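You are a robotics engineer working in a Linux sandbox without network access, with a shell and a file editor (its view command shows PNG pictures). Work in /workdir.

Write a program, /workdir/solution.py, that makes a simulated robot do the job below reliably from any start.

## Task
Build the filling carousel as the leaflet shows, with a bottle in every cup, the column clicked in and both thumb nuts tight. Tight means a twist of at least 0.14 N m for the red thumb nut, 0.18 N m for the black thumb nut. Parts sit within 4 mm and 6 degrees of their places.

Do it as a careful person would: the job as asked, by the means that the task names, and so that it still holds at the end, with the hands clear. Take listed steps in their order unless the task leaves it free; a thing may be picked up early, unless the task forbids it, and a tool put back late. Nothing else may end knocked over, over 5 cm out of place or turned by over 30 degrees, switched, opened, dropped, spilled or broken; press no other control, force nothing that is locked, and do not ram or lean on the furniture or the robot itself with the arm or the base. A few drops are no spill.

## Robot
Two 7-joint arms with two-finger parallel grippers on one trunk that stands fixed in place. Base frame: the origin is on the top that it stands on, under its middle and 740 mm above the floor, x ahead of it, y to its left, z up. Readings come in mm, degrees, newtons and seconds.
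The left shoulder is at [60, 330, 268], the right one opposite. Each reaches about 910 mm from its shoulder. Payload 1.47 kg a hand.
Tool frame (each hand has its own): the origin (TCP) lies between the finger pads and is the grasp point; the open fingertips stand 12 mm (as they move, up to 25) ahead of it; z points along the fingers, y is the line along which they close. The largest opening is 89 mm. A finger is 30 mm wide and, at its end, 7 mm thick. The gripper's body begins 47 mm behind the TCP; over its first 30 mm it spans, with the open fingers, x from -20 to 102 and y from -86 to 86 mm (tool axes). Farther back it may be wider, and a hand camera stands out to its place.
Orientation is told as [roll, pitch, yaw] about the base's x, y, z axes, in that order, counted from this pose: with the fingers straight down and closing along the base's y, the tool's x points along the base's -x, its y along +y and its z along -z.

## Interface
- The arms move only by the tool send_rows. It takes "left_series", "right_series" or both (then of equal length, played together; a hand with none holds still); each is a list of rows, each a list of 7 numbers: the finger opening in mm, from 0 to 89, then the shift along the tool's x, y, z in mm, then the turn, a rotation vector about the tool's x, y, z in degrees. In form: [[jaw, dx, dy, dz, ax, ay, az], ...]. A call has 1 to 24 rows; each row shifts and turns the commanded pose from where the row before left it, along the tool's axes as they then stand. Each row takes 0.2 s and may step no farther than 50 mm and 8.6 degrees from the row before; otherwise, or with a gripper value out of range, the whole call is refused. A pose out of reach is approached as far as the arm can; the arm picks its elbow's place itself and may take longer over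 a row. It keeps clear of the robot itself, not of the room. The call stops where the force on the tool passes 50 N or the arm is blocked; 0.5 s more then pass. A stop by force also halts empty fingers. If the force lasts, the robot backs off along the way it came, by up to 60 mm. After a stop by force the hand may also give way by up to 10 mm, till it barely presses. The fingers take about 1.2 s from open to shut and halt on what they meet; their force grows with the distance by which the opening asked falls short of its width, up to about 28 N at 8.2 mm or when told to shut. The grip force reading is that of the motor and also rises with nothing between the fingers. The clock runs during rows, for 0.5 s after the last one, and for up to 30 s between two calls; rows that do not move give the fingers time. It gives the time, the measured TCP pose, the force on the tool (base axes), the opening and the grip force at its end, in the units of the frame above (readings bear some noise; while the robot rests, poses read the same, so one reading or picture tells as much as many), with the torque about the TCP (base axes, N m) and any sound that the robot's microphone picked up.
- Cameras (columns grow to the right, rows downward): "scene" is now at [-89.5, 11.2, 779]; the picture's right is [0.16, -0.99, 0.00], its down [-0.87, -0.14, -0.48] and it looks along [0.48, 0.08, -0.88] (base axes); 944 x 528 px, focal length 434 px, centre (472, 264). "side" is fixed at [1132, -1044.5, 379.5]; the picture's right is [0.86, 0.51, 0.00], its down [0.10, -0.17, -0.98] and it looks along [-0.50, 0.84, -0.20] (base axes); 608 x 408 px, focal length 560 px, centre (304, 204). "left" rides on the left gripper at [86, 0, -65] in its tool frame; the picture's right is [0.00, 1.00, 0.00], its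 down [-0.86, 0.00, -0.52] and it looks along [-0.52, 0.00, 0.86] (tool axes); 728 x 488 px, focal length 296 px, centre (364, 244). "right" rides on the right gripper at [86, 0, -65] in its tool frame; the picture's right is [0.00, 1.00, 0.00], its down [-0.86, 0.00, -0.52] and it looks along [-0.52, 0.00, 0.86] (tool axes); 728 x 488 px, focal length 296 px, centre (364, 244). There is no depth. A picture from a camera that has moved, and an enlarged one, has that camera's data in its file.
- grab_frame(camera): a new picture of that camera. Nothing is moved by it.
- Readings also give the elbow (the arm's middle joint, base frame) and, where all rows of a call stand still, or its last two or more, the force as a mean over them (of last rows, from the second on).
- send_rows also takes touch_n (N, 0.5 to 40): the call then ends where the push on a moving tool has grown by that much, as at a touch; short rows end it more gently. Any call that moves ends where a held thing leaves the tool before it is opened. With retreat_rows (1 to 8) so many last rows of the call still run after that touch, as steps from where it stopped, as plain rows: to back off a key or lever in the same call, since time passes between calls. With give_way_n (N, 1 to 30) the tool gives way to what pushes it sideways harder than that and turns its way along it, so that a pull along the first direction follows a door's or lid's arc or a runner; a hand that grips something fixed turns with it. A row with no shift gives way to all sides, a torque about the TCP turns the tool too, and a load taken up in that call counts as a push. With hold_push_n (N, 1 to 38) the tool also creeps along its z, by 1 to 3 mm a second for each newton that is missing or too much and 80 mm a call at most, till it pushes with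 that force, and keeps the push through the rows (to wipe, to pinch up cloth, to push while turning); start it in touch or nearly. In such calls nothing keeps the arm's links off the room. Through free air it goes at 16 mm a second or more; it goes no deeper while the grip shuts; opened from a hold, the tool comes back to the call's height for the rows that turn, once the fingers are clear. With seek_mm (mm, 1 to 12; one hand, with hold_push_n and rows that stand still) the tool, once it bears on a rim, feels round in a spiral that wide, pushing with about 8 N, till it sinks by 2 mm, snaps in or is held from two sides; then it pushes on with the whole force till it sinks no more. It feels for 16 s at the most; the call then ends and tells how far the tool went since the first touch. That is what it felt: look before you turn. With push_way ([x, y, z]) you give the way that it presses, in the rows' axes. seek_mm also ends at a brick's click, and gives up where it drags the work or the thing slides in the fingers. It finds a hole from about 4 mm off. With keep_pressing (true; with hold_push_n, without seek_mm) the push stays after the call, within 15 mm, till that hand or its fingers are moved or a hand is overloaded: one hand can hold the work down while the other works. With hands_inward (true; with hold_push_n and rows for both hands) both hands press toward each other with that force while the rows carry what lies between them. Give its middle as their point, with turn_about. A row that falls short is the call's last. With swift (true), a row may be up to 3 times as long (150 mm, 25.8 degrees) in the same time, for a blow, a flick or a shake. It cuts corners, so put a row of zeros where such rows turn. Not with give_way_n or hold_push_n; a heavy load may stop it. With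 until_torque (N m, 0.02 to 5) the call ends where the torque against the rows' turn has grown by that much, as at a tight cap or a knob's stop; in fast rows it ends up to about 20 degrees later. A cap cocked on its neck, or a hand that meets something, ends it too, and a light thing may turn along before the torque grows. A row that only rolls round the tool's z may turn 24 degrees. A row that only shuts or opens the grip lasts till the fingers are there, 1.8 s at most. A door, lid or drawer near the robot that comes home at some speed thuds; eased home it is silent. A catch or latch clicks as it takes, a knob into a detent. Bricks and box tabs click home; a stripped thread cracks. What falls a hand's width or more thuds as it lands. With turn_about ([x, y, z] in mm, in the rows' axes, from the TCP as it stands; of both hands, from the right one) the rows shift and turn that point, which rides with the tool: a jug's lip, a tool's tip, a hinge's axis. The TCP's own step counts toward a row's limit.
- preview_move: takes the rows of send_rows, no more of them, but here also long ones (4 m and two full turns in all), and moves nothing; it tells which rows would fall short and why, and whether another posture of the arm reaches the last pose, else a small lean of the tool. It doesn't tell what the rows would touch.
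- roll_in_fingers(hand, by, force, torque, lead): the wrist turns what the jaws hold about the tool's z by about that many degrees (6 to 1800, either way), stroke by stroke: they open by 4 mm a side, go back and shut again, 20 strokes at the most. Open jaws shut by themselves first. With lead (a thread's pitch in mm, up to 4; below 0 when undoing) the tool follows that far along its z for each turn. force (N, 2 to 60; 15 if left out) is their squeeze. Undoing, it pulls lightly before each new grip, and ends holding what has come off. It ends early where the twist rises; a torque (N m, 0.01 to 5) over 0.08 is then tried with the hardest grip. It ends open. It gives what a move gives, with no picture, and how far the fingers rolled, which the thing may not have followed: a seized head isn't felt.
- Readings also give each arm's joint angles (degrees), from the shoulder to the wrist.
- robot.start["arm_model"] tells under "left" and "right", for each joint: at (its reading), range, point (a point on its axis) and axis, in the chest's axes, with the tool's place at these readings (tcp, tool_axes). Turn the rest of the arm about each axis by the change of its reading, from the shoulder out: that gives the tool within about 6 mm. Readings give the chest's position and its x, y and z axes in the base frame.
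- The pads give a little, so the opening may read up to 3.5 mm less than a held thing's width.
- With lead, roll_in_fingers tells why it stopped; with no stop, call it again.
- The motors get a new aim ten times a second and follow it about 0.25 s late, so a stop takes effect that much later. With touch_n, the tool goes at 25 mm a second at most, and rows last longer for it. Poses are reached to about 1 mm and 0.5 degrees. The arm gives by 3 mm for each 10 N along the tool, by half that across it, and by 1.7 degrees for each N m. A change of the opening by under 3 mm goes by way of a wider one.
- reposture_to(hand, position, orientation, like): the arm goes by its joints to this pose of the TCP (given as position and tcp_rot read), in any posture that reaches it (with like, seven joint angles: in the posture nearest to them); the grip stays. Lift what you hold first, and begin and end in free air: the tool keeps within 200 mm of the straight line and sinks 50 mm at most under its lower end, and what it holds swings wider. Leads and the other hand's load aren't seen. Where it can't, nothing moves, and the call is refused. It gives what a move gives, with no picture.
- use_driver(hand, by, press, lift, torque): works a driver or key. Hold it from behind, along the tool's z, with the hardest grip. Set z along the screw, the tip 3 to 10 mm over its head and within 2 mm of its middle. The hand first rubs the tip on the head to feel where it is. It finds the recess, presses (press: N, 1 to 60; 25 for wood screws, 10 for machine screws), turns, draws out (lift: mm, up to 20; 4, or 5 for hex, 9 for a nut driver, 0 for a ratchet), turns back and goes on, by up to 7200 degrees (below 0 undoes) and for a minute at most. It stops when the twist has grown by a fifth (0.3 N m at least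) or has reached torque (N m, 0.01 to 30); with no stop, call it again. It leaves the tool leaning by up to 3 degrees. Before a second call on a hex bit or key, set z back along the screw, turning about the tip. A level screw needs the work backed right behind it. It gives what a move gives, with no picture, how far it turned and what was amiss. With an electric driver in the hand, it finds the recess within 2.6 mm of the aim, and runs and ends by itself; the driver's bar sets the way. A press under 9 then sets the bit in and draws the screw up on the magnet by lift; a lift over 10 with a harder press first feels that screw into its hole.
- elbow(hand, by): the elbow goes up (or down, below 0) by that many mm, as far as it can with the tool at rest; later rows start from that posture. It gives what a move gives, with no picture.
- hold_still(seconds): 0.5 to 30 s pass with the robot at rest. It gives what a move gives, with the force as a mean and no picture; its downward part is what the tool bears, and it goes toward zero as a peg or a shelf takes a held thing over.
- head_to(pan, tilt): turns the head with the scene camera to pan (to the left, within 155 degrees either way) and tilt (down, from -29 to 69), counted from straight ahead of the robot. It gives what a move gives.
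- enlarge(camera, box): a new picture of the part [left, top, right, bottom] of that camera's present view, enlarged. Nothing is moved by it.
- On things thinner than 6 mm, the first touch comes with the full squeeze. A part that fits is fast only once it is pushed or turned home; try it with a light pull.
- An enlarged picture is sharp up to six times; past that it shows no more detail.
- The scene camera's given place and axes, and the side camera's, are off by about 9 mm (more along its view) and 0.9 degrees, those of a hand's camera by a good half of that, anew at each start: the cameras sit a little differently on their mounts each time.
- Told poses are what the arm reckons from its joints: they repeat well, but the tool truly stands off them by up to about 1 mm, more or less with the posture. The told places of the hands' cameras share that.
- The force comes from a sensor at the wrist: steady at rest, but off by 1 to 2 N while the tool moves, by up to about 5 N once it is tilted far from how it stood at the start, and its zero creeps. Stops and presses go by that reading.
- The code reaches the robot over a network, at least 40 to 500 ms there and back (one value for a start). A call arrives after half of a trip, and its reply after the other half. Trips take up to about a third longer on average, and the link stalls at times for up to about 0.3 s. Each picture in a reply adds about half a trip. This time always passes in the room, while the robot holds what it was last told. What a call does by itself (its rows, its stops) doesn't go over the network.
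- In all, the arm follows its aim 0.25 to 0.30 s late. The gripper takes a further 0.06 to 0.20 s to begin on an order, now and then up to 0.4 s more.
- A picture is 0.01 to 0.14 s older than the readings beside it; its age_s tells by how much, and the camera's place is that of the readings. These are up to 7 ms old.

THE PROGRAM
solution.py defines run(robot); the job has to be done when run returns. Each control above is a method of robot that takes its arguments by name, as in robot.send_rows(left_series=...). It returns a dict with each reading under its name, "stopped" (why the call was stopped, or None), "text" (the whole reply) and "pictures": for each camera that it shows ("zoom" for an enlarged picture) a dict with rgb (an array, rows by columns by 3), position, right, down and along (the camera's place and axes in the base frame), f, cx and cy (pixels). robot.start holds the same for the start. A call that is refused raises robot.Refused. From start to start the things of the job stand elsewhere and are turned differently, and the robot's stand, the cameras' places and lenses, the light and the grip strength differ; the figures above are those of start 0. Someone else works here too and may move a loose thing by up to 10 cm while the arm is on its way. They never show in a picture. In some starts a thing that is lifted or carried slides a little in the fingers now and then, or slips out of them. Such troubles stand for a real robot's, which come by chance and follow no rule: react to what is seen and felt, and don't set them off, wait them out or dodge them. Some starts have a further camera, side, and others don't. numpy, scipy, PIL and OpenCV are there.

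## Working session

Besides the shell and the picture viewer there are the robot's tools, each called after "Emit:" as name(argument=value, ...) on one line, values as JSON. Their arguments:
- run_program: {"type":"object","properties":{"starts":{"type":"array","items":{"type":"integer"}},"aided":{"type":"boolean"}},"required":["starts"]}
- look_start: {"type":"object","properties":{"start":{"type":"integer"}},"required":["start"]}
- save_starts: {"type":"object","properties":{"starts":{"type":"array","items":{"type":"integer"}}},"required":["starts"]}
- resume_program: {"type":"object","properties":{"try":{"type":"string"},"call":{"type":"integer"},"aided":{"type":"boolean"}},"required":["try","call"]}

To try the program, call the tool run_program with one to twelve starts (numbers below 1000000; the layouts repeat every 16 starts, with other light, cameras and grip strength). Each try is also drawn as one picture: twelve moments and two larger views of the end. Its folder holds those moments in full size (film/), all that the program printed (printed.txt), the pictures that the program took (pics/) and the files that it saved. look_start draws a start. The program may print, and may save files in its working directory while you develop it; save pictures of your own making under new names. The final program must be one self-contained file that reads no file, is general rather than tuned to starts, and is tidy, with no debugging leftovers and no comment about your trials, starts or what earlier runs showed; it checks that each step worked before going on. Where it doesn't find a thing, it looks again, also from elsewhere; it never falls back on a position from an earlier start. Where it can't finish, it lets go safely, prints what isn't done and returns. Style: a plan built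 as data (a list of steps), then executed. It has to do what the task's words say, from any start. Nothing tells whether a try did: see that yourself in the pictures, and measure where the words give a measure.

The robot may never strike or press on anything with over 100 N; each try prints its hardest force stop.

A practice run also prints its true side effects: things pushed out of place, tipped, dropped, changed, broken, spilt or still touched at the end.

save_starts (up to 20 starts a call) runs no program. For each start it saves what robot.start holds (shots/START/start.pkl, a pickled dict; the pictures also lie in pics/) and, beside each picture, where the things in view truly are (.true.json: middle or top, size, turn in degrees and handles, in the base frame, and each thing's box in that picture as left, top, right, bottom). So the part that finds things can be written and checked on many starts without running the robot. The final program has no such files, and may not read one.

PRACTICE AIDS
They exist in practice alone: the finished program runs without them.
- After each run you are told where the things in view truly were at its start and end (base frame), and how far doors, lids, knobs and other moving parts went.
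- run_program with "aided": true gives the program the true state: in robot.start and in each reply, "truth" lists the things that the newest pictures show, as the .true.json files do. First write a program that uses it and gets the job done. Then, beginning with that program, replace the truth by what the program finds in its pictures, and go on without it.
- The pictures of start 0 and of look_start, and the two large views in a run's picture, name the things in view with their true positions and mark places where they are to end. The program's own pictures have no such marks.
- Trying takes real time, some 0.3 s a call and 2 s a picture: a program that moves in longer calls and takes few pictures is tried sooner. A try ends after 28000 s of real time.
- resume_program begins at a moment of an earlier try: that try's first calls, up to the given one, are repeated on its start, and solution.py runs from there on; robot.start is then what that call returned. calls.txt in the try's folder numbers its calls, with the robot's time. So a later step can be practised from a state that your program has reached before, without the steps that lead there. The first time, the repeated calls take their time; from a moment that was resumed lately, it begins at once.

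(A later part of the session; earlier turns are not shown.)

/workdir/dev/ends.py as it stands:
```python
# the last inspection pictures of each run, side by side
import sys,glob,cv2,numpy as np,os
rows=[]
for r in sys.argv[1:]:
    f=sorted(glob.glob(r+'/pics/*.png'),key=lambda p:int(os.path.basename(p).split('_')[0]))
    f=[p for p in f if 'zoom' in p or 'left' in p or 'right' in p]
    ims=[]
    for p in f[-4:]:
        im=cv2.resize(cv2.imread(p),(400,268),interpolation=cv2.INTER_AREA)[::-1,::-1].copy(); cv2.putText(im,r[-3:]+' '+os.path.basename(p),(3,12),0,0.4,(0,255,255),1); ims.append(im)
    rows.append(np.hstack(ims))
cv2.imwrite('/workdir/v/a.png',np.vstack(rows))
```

View /workdir/v/a.png

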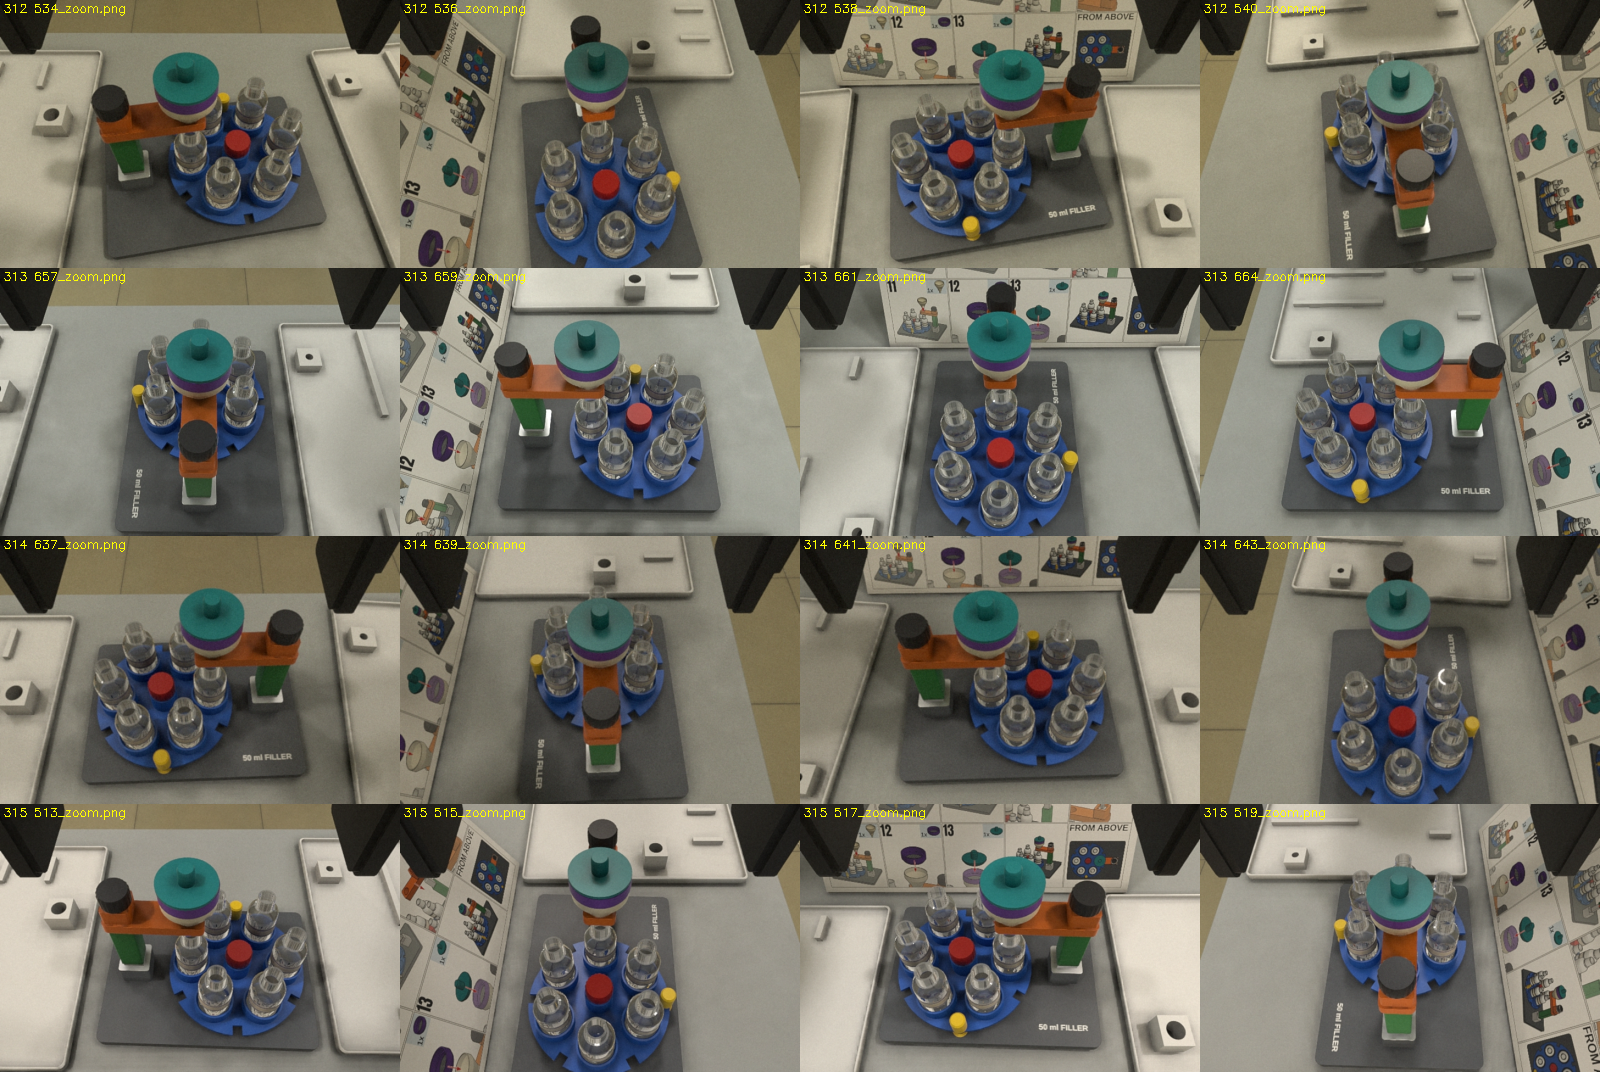

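Emit:
run_program(starts=[316,317,318,319])

```text
start 316: the program ran to its end; ended at 1018 s after 512 calls; force stops 0; side effects: none; picture: runs/057_start316/film.png
truly, at the start (base frame, mm): carousel base middle [394.0, -60.0, 30.0], turned 92.0 degrees; thrust ring middle [385.0, -427.0, 16.0], turned 92.0 degrees; turntable middle [526.0, -395.0, 27.0], turned -112.0 degrees; index pin middle [367.0, -347.0, 26.0], turned 95.0 degrees; ruled bottle middle [343.0, 412.0, 40.0], turned 172.0 degrees; ruled bottle middle [576.0, 31.0, 40.0], turned -109.0 degrees; ruled bottle middle [230.0, 301.0, 40.0], turned -93.0 degrees; ruled bottle middle [301.0, 225.0, 44.0], turned 40.0 degrees; ruled bottle middle [424.0, 299.0, 44.0], turned -177.0 degrees; ruled bottle middle [215.0, 203.0, 40.0], turned -63.0 degrees; spacer tube middle [375.0, -211.0, 35.0], turned -8.0 degrees; funnel arm middle [341.0, 136.0, 19.0], turned 165.0 degrees; collar funnel middle [455.0, 143.0, 35.0], turned 90.0 degrees; strainer middle [537.0, 304.0, 13.0], turned -117.0 degrees; dust lid middle [480.0, 407.0, 13.0], turned 113.0 degrees; square column middle [312.0, -348.0, 22.0], turned -37.0 degrees
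truly, at the end (base frame, mm): carousel base middle [393.0, -57.0, 30.0], turned 92.0 degrees; thrust ring middle [394.0, -90.0, 17.0], turned 91.0 degrees; turntable middle [394.0, -90.0, 34.0], turned -87.0 degrees; index pin middle [466.0, -87.0, 26.0], turned 36.0 degrees; ruled bottle middle [350.0, -118.0, 63.0], turned -179.0 degrees; ruled bottle middle [392.0, -38.0, 63.0], turned -101.0 degrees; ruled bottle middle [440.0, -114.0, 63.0], turned -94.0 degrees; ruled bottle middle [396.0, -142.0, 63.0], turned 33.0 degrees; ruled bottle middle [348.0, -66.0, 63.0], turned 156.0 degrees; ruled bottle middle [438.0, -62.0, 63.0], turned -72.0 degrees; spacer tube middle [390.0, 25.0, 85.0], turned 2.0 degrees; funnel arm middle [391.0, -6.0, 135.0], turned 92.0 degrees; collar funnel middle [392.0, -38.0, 135.0], turned 84.0 degrees; strainer middle [392.0, -38.0, 167.0], turned -121.0 degrees; dust lid middle [392.0, -37.0, 183.0], turned 118.0 degrees; square column middle [390.0, 25.0, 87.0], turned 2.0 degrees
red thumb nut: tightened with 0.28 N m
black thumb nut: tightened with 0.33 N m
The carousel is built.

start 317: the program ran to its end; ended at 985 s after 527 calls; force stops 0; side effects: none; picture: runs/057_start317/film.png
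truly, at the start (base frame, mm): carousel base middle [453.0, 34.0, 30.0], turned 93.0 degrees; thrust ring middle [379.0, -311.0, 16.0], turned 90.0 degrees; turntable middle [517.0, -321.0, 27.0], turned 75.0 degrees; index pin middle [228.0, -259.0, 22.0], turned 180.0 degrees; ruled bottle middle [211.0, 276.0, 40.0], turned 23.0 degrees; ruled bottle middle [430.0, 322.0, 44.0], turned 62.0 degrees; ruled bottle middle [442.0, 394.0, 44.0], turned 162.0 degrees; ruled bottle middle [424.0, 528.0, 40.0], turned -155.0 degrees; ruled bottle middle [257.0, 487.0, 40.0], turned -13.0 degrees; ruled bottle middle [377.0, 228.0, 44.0], turned -47.0 degrees; spacer tube middle [590.0, -40.0, 35.0], turned 7.0 degrees; funnel arm middle [555.0, 264.0, 25.0], turned 103.0 degrees; collar funnel middle [366.0, 379.0, 33.0], turned -86.0 degrees; strainer middle [170.0, 425.0, 9.0], turned 76.0 degrees; dust lid middle [510.0, 384.0, 17.0], turned -70.0 degrees; square column middle [310.0, -230.0, 22.0], turned 40.0 degrees
truly, at the end (base frame, mm): carousel base middle [452.0, 34.0, 30.0], turned 93.0 degrees; thrust ring middle [454.0, 2.0, 17.0], turned 97.0 degrees; turntable middle [454.0, 2.0, 34.0], turned 92.0 degrees; index pin middle [527.0, 5.0, 26.0], turned 178.0 degrees; ruled bottle middle [498.0, 30.0, 63.0], turned 32.0 degrees; ruled bottle middle [408.0, 26.0, 63.0], turned 68.0 degrees; ruled bottle middle [452.0, 53.0, 63.0], turned 161.0 degrees; ruled bottle middle [411.0, -26.0, 63.0], turned -174.0 degrees; ruled bottle middle [500.0, -23.0, 63.0], turned 0.0 degrees; ruled bottle middle [456.0, -51.0, 63.0], turned -19.0 degrees; spacer tube middle [449.0, 117.0, 85.0], turned 4.0 degrees; funnel arm middle [450.0, 86.0, 135.0], turned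 93.0 degrees; collar funnel middle [452.0, 54.0, 135.0], turned -80.0 degrees; strainer middle [452.0, 54.0, 167.0], turned 69.0 degrees; dust lid middle [453.0, 54.0, 183.0], turned -75.0 degrees; square column middle [449.0, 117.0, 87.0], turned 3.0 degrees
red thumb nut: tightened with 0.32 N m
column: the fingers did not reach the column
black thumb nut: tightened with 0.32 N m
The carousel is built.

start 318: the program ran to its end; ended at 1052 s after 525 calls; force stops 0; side effects: none; picture: runs/057_start318/film.png
truly, at the start (base frame, mm): carousel base middle [512.0, 10.0, 30.0], turned 85.0 degrees; thrust ring middle [370.0, -377.0, 16.0], turned 90.0 degrees; turntable middle [519.0, -402.0, 27.0], turned 84.0 degrees; index pin middle [447.0, -208.0, 26.0], turned 35.0 degrees; ruled bottle middle [318.0, 456.0, 40.0], turned -149.0 degrees; ruled bottle middle [409.0, 491.0, 40.0], turned 46.0 degrees; ruled bottle middle [476.0, 454.0, 40.0], turned -165.0 degrees; ruled bottle middle [331.0, -67.0, 40.0], turned 107.0 degrees; ruled bottle middle [423.0, 319.0, 44.0], turned -154.0 degrees; ruled bottle middle [230.0, 267.0, 40.0], turned -168.0 degrees; spacer tube middle [340.0, -122.0, 35.0], turned 119.0 degrees; funnel arm middle [566.0, 353.0, 25.0], turned -155.0 degrees; collar funnel middle [349.0, 74.0, 29.0], turned 121.0 degrees; strainer middle [448.0, 242.0, 13.0], turned -165.0 degrees; dust lid middle [351.0, 332.0, 17.0], turned 87.0 degrees; square column middle [300.0, -297.0, 22.0], turned 81.0 degrees
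truly, at the end (base frame, mm): carousel base middle [511.0, 10.0, 30.0], turned 85.0 degrees; thrust ring middle [509.0, -21.0, 17.0], turned 86.0 degrees; turntable middle [509.0, -21.0, 34.0], turned 146.0 degrees; index pin middle [581.0, -26.0, 26.0], turned 120.0 degrees; ruled bottle middle [552.0, -50.0, 63.0], turned -141.0 degrees; ruled bottle middle [462.0, -44.0, 63.0], turned 35.0 degrees; ruled bottle middle [512.0, 30.0, 63.0], turned -169.0 degrees; ruled bottle middle [505.0, -73.0, 63.0], turned 122.0 degrees; ruled bottle middle [466.0, 7.0, 63.0], turned -145.0 degrees; ruled bottle middle [556.0, 1.0, 63.0], turned 178.0 degrees; spacer tube middle [519.0, 93.0, 85.0], turned 85.0 degrees; funnel arm middle [516.0, 62.0, 135.0], turned 85.0 degrees; collar funnel middle [514.0, 30.0, 135.0], turned 115.0 degrees; strainer middle [513.0, 31.0, 167.0], turned -167.0 degrees; dust lid middle [514.0, 31.0, 183.0], turned 84.0 degrees; square column middle [519.0, 93.0, 87.0], turned -5.0 degrees
turntable: the turntable has slid in the fingers
red thumb nut: tightened with 0.25 N m
funnel arm: the funnel arm lies otherwise than it seemed
black thumb nut: the black thumb nut is not where it was
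black thumb nut: tightened with 0.29 N m
The carousel is built.

start 319: the program ran to its end; ended at 1024 s after 541 calls; force stops 0; side effects: none; picture: runs/057_start319/film.png
truly, at the start (base frame, mm): carousel base middle [388.0, 53.0, 30.0], turned 89.0 degrees; thrust ring middle [370.0, -327.0, 16.0], turned 90.0 degrees; turntable middle [533.0, -290.0, 27.0], turned 30.0 degrees; index pin middle [506.0, -29.0, 22.0], turned -180.0 degrees; ruled bottle middle [500.0, 226.0, 44.0], turned 11.0 degrees; ruled bottle middle [426.0, 504.0, 40.0], turned -8.0 degrees; ruled bottle middle [501.0, 339.0, 44.0], turned -22.0 degrees; ruled bottle middle [398.0, 336.0, 44.0], turned 122.0 degrees; ruled bottle middle [210.0, 510.0, 40.0], turned -54.0 degrees; ruled bottle middle [419.0, 228.0, 44.0], turned -60.0 degrees; spacer tube middle [111.0, -217.0, 35.0], turned -82.0 degrees; funnel arm middle [553.0, -12.0, 15.0], turned 82.0 degrees; collar funnel middle [536.0, 142.0, 29.0], turned 109.0 degrees; strainer middle [616.0, 260.0, 9.0], turned -178.0 degrees; dust lid middle [437.0, 405.0, 17.0], turned 90.0 degrees; square column middle [300.0, -247.0, 22.0], turned -73.0 degrees
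truly, at the end (base frame, mm): carousel base middle [388.0, 54.0, 30.0], turned 89.0 degrees; thrust ring middle [388.0, 22.0, 17.0], turned 95.0 degrees; turntable middle [388.0, 22.0, 34.0], turned 28.0 degrees; index pin middle [460.0, 20.0, 26.0], turned -40.0 degrees; ruled bottle middle [344.0, 49.0, 63.0], turned -15.0 degrees; ruled bottle middle [341.0, -3.0, 63.0], turned -4.0 degrees; ruled bottle middle [389.0, 73.0, 63.0], turned -28.0 degrees; ruled bottle middle [432.0, -7.0, 63.0], turned 104.0 degrees; ruled bottle middle [433.0, 46.0, 63.0], turned -31.0 degrees; ruled bottle middle [386.0, -31.0, 63.0], turned -58.0 degrees; spacer tube middle [391.0, 136.0, 85.0], turned -92.0 degrees; funnel arm middle [390.0, 105.0, 135.0], turned 88.0 degrees; collar funnel middle [389.0, 73.0, 135.0], turned 106.0 degrees; strainer middle [388.0, 73.0, 167.0], turned -171.0 degrees; dust lid middle [388.0, 73.0, 183.0], turned 89.0 degrees; square column middle [390.0, 137.0, 87.0], turned -1.0 degrees
red thumb nut: tightened with 0.29 N m
index pin: the index pin has slid in the fingers
index pin: the index pin could not be set as it was held
black thumb nut: tightened with 0.29 N m
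The carousel is built.
```

```bash
cd /workdir && python3 dev/ends.py runs/057* && ls v/a.png; cmp solution.py /tmp/solution_055.py && echo same; grep -n "open(\|pickle\|imwrite\|truth\|np.load\|np.save\|start [0-9]" solution.py | head; grep -n "print(" solution.py; tail -150 solution.py
```

```text
v/a.png
same
1126:            self.open(opening)
1161:    def open(self, opening):
1167:            self.open(WIDE)
1977:    hand.open(opening)
1992:        hand.open(0)
1995:        hand.open(opening)
2185:    hand.open(0)
2192:    hand.open(opening)
2199:    hand.open(max(hand.jaw, hand.grip.width + 2 * PLAY))
2326:        hand.open(hand.width + 8)
2167:            print(f"{step.kind.name}: tightened with {felt:.2f} N m")
2372:            print(f"{step.kind.name}: {trouble}")
2392:                print(f"{step.kind.name}: {trouble}")
2445:        print(f"Giving up: {trouble}")
2448:    print("Not done: " + ", ".join(undone) if undone else "The carousel is built.")


def take(scene, hands, step, thing):
    """Picks the part up in a grasp that can set it; gives the hand, or None where there is no such grasp."""
    for hand in in_turn(hands, thing):
        grasp = choose_grasp(hand, thing, seat_poses(scene, step), step.rise, partial(step.suits, hand))
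        if grasp:
            pick(hand, thing, grasp)
            return hand
    return None


def move_aside(hands, thing):
    """Takes the part to an open spot and sets it there as upright as one grasp allows."""
    known = {}
    for rest in thing.kind.landings():
        for hand in in_turn(hands, thing):
            grasp = choose_grasp(hand, thing, rest_ends(hand, thing, rest), 10, step=5, known=known)
            if grasp:
                pick(hand, thing, grasp)
                return put_down(hand, [rest])
    raise Lost(f"neither hand can take the {thing.kind.name}", thing)


def back_off(hand):
    """Takes the hand up out of whatever it was doing."""
    if not hand.load and hand.jaw < hand.width + 3:
        hand.open(hand.width + 8)
    hand.aim = hand.at
    if hand.load:
        hand.move(raised(hand.at, max(min(175 - (hand.at @ hand.hold)[2, 3], 120), 0) if near_base(hand) else 0), step=15)
    else:
        hand.move(backed(hand.at, 40), step=20)


def near_base(hand):
    return np.linalg.norm((hand.at[:3, 3] - hand.scene.one(BASE).middle)[:2]) < 130


def recover(scene, hands, trouble):
    """Brings the hands into the open, and finds what was lost."""
    for hand in hands:
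        if not hand.parked():
            back_off(hand)
    if isinstance(trouble, Lost) and trouble.thing.kind is BASE:
        find_base_again(scene, max(hands, key=lambda hand: hand.load is not None))
    elif isinstance(trouble, Lost) and trouble.thing in scene.things:
        scene.things.remove(trouble.thing)
        look_round(scene, hands, trouble.thing.middle)


def carry_out(scene, hands, step):
    """Does one step, trying again in other ways where something goes wrong."""
    troubles, said, with_this_hold = [], [], 0
    for hand in hands:
        hand.tried, hand.barred = [], []
    for _ in range(16):
        try:
            while troubles:
                recover(scene, hands, troubles.pop())
            hand = next((hand for hand in hands if hand.load), None)
            if hand and with_this_hold >= 3:
                put_down(hand)
                continue
            if not hand:
                thing, with_this_hold = next_part(scene, hands, step.kind), 0
                hand = take(scene, hands, step, thing)
                if not hand:
                    move_aside(hands, thing)
                    continue
            with_this_hold += 1
            return place(hand, step)
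        except MISHAPS as trouble:
            print(f"{step.kind.name}: {trouble}")
            troubles.append(trouble)
            said.append(str(trouble))
            if said.count(said[-1]) > 5:
                break
    raise Trouble(f"the {step.kind.name} could not be built in")


def inspect(scene, hands, plan):
    """Looks over the whole carousel and reopens the steps whose parts have left their seats."""
    hand, base = max(hands, key=lambda hand: not hand.parked()), scene.one(BASE)
    views = views_round(hand, apply(base.pose, (10, 0, 90)), 135, 350)
    scene.move_base(fit(views, BASE.shape, base.pose, (3, 3, 0, 0, 0, 1), scene.hider(base), (5, 2.5, 1.2)) if views else base.pose)
    for step in plan:
        thing = step.part
        shows = agreement(views, step.kind.shape, thing.pose, scene.hider(thing))[1] > 1
        if shows and not sits(scene, thing, views):
            try:
                check_seat(hand, thing)
            except Trouble as trouble:
                print(f"{step.kind.name}: {trouble}")
                thing.built, step.part = False, None
                recover(scene, hands, trouble)


def leave(hands):
    """Sets down what is still held and takes the hands away."""
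    for hand in sorted(hands, key=Hand.parked):
        with suppress(*MISHAPS):
            if hand.load:
                back_off(hand)
                put_down(hand)
        with suppress(*MISHAPS):
            if hand.load:
                hand.move(raised(hand.at, -hand.at[2, 3]), touch_n=3)
                let_go(hand, hand.load)
        with suppress(*MISHAPS):
            hand.park()


# ---------------------------------------------------------------- the plan

def make_plan():
    return [
        Step(insert, RING, BASE, STUD @ shift(z=PLATE_TOP), rise=43, drop=2),
        Step(insert, TURNTABLE, BASE, STUD @ shift(z=19), rise=41),
        Step(screw, RED_NUT, BASE, STUD @ shift(z=50), rise=9, twist=0.14),
        Step(lock, PIN, BASE, PIN_HOLE @ shift(z=3.5), rise=40),
        *[Step(insert, BOTTLE, TURNTABLE, cup, rise=19) for cup in CUPS],
        Step(click, COLUMN, BASE, SOCKET @ shift(z=15), rise=30),
        Step(insert, TUBE, COLUMN, shift(z=34.6), rise=112),
        Step(insert, ARM, COLUMN, shift(z=104.7), rise=42),
        Step(screw, BLACK_NUT, COLUMN, shift(z=134.7), rise=9, twist=0.18),
        Step(insert, FUNNEL, ARM, ARM_HOLE @ shift(z=-14), rise=28),
        Step(insert, STRAINER, FUNNEL, shift(z=52), rise=7),
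        Step(insert, LID, STRAINER, shift(z=12), rise=7),
    ]


def run(robot):
    scene = Scene()
    left, right = hands = Hand(robot, "left", scene), Hand(robot, "right", scene)
    left.other, right.other = right, left
    plan = make_plan()
    try:
        survey(scene, hands)
        for _ in range(3):
            open_steps = [step for step in plan if not step.part]
            for step in open_steps:
                carry_out(scene, hands, step)
            if open_steps:
                inspect(scene, hands, plan)
    except MISHAPS as trouble:
        print(f"Giving up: {trouble}")
    leave(hands)
    undone = [step.kind.name for step in plan if not step.part]
    print("Not done: " + ", ".join(undone) if undone else "The carousel is built.")
```

View /workdir/v/a.png

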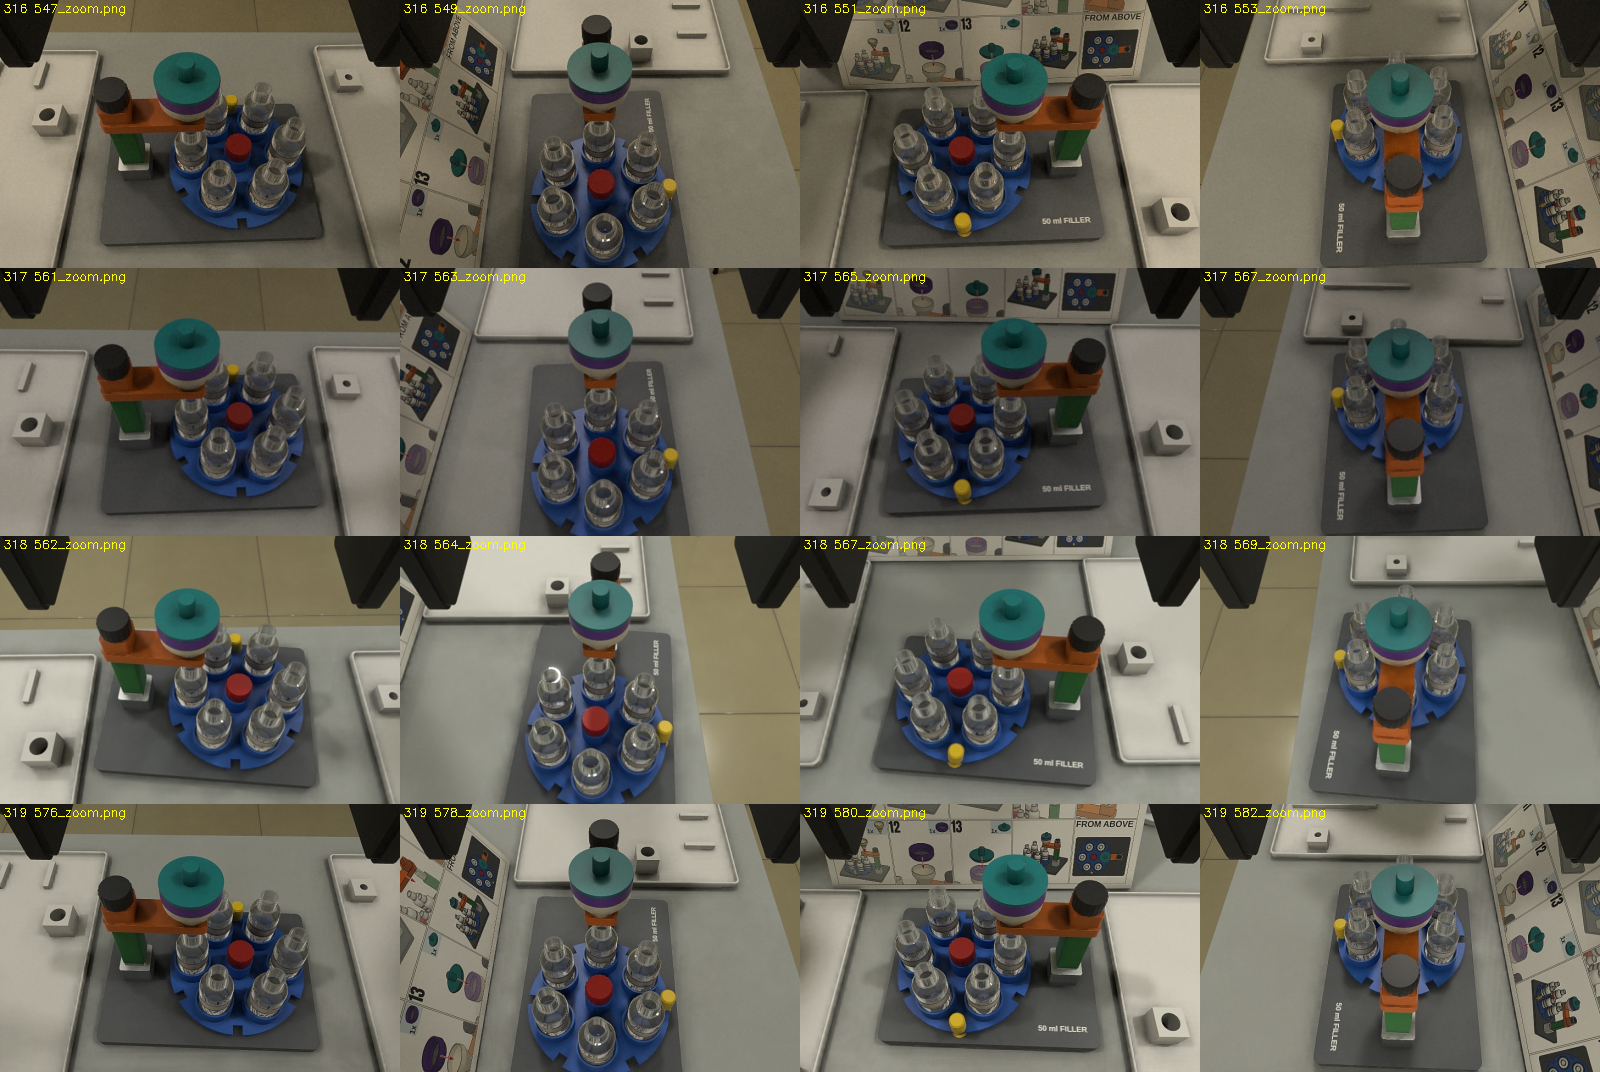

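```bash
cd /workdir && ls runs/056_start313 && head -5 runs/056_start313/calls.txt | cut -c1-300; for d in runs/055_* runs/056_* runs/057_*; do echo $d click:$(grep -ci click $d/calls.txt) thud:$(grep -ci thud $d/calls.txt); done; grep -n "def click" -A48 solution.py; grep -n "did not reach" -B14 -A8 solution.py
```

```text
calls.txt
film
film.png
pics
printed.txt
solution.py
1 3.6 s send_rows
2 4.7 s send_rows
3 7.0 s reposture_to
4 8.5 s send_rows
5 8.7 s grab_frame
runs/055_start308 click:0 thud:0
runs/055_start309 click:0 thud:0
runs/055_start310 click:0 thud:0
runs/055_start311 click:0 thud:0
runs/056_start312 click:0 thud:0
runs/056_start313 click:0 thud:0
runs/056_start314 click:0 thud:0
runs/056_start315 click:0 thud:0
runs/057_start316 click:0 thud:0
runs/057_start317 click:0 thud:0
runs/057_start318 click:0 thud:0
runs/057_start319 click:0 thud:0
2126:def click(hand, step, T):
2127-    """Pushes the column down till it is heard to snap in, or else holds against a light pull."""
2128-    hand.heard = ""
2129-    insert(hand, step, T)
2130-    for push in (12, 24, 36):
2131-        if "snap" not in hand.heard:
2132-            press(hand, push)
2133-    if "snap" not in hand.heard:
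2134-        holds = hand.move(raised(hand.aim, 22), step=1, touch_n=4)["stopped"]
2135-        press(hand, 24)
2136-        if not holds:
2137-            raise Trouble("the column does not click in")
2138-
2139-
2140-def roll(hand, turns, **options):
2141-    """Rolls a nut on, or off for turns below 0; gives why that stopped early, if it did."""
2142-    reply = hand.call("roll_in_fingers", by=360 * turns, lead=PITCH if turns > 0 else -PITCH, **options)
2143-    hand.jaw = hand.width
2144-    return reply["stopped"]
2145-
2146-
2147-def screw(hand, step, T):
2148-    """Runs the nut down its thread and pulls it tight; takes it off again where that fails."""
2149-    if sink(hand, T) > step.rise + 1.5:
2150-        seek(hand, 8)
2151-    if hand.at[2, 3] - T[2, 3] > step.rise + 1.5:
2152-        raise Trouble(f"the {step.kind.name} does not find its thread")
2153-    thing, hand.load = hand.load, None
2154-    thing.pose = T @ hand.hold
2155-    roll(hand, 2, torque=1.2 * step.twist)
2156-    lift = thing.pose[2, 3] + TIP_ROOM + fingertip(hand.grip.width) - T[2, 3]
2157-    hand.go(raised(hand.aim, lift))
2158-    T, hand.hold = raised(T, lift), shift(z=lift) @ hand.hold
2159-    for _ in range(6):
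2160-        stopped, above = roll(hand, 5, torque=1.2 * step.twist), hand.at[2, 3] - T[2, 3]
2161-        if stopped and above > 3 and not sits(hand.scene, thing, [close_look(hand, thing)]):
2162-            break
2163-        if above < -1.5 or (stopped and above > 1.5):
2164-            hand.go(raised(hand.aim, -above))
2165-        felt = tighten(hand, step.twist + 0.1) if stopped else 0
2166-        if felt > 1.15 * step.twist:
2167-            print(f"{step.kind.name}: tightened with {felt:.2f} N m")
2168-            return
2169-    for _ in range(4):
2170-        roll(hand, -5, force=28)
2171-        if hand.width < hand.grip.width + 2:
2172-            hand.load, hand.jaw = thing, 0.0
2173-            break
2174-    raise Trouble(f"the {step.kind.name} does not come tight")
```

```bash
cd /workdir && cut -c1-220 runs/056_start313/calls.txt | grep -v "grab_frame\|enlarge" | awk 'NF>4' | sed 's/[0-9.]\+/N/g' | sort | uniq -c | sort -rn | head -20; grep -n "slipped out" -B14 -A3 solution.py | head -90
```

```text
1137-            reply = self.send(part, **options)
1138-            off = difference(part[-1], self.at)
1139-            strayed = np.linalg.norm(off[:3]) > 2.5 or np.linalg.norm(off[3:]) > 1.5
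1140-            self.aim = self.at if strayed or reply["stopped"] else nudge(part[-1], 0.25 * off)
1141-            self.feel_load()
1142-            if reply["stopped"]:
1143-                break
1144-        return reply
1145-
1146-    def feel_load(self):
1147-        """Makes sure that the fingers still hold what they took."""
1148-        if self.load and self.width < self.grip.width - self.grip.give - 4:
1149-            thing, self.load = self.load, None
1150-            thing.pose = self.at @ self.hold
1151:            raise Lost(f"the {thing.kind.name} slipped out of the fingers", thing)
1152-
1153-    def go(self, *goals, **how):
1154-        """A move that has to arrive."""
```

```bash
cd /workdir && sed -n 1960,2010p solution.py; sed -n 1153,1160p solution.py
```

```text
    def room(play):
        way = np.array(chain(poses[0], poses[1:], 4, 8))
        rows = placed_all(inverse(thing.pose) @ way, hand_balls(round(grip.width + 2 * play)))
        own = thing.kind.shape.distance(rows[:, :3]) - rows[:, 3]
        return min(hand.scene.room(placed_all(way, padded_hand(grip.width + 2 * play)), [thing]).min(), own.min())

    enough = min(room(PLAY) - 0.3, 2.5)
    return grip.width + 2 * next((play for play in (10, 7, 5) if room(play) >= enough and not by_a_post(poses[-1])), PLAY)


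def pick(hand, thing, grasp):
    def poses():
        return fetch_poses(thing, thing.pose @ grasp.tool)

    name, width, planned = thing.kind.name, grasp.grip.width, thing.pose
    opening = widest_opening(hand, thing, grasp.grip, poses()[1:3])
    hand.tried.append(poses()[2])
    hand.open(opening)
    hand.travel(poses()[0], poses()[1:], grasp.posture)
    views = [close_look(hand, thing)]
    track(hand.scene, thing, views)
    if thing.kind.shape.stray(planned, thing.pose) > 7:
        raise Trouble(f"the {name} lies otherwise than it seemed")
    hand.check_reach(*poses()[1:])
    hand.go(poses()[1])
    views.append(close_look(hand, thing))
    track(hand.scene, thing, views)
    near, T, up = poses()[1:]
    hand.go(near)
    hand.move(T, touch_n=7)
    arrived = gap(hand.at, T) < 2.5
    if arrived:
        hand.open(0)
    if not arrived or not -3.6 - grasp.grip.give < hand.width - width < 2.5:
        hand.barred.append(T)
        hand.open(opening)
        hand.move(backed(hand.aim, gap(near, hand.aim) + 20))
        raise Lost(f"the fingers did not {'get' if arrived else 'reach'} the {name}", thing)
    hand.load, hand.hold, hand.grip = thing, inverse(grasp.tool), grasp.grip
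    if grasp.grip.give and hand.width < width - grasp.grip.give / 2:
        hand.hold, hand.grip = hand.hold @ turn(Z, wrap(jaw_azimuth(grasp.tool), 90)), thing.kind.grips[0]
    if hand.move(between(T, up, 8 / gap(T, up)), touch_n=12)["stopped"]:
        hand.move(T)
        let_go(hand, thing)
        raise Trouble(f"the {name} is held fast")
    hand.go(up, step=20)


# ---------------------------------------------------------------- setting a part

TIP_ROOM = 4.0  # between the fingertips and what a nut is screwed onto
    def go(self, *goals, **how):
        """A move that has to arrive."""
        reply = self.move(*goals, **how)
        if not reply["stopped"] and 2.5 < gap(self.at, goals[-1]) < 15:
            reply = self.move(goals[-1], **how)
        if reply["stopped"] or gap(self.at, goals[-1]) > 4:
            raise Trouble(f"the {self.side} hand did not get there ({reply['stopped'] or 'out of reach'})")
```

View /workdir/runs/056_start313/film.png

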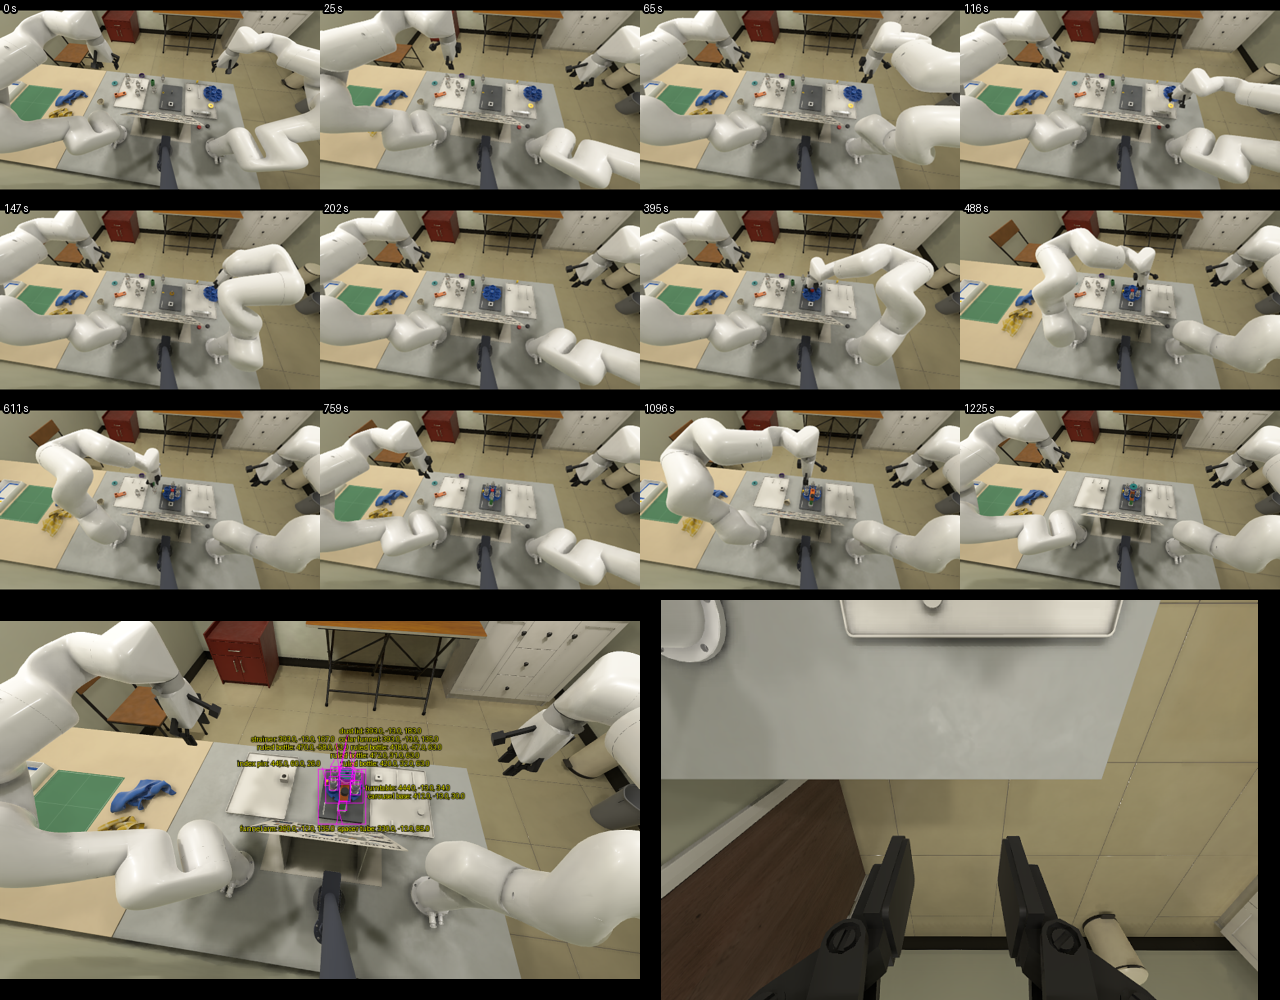

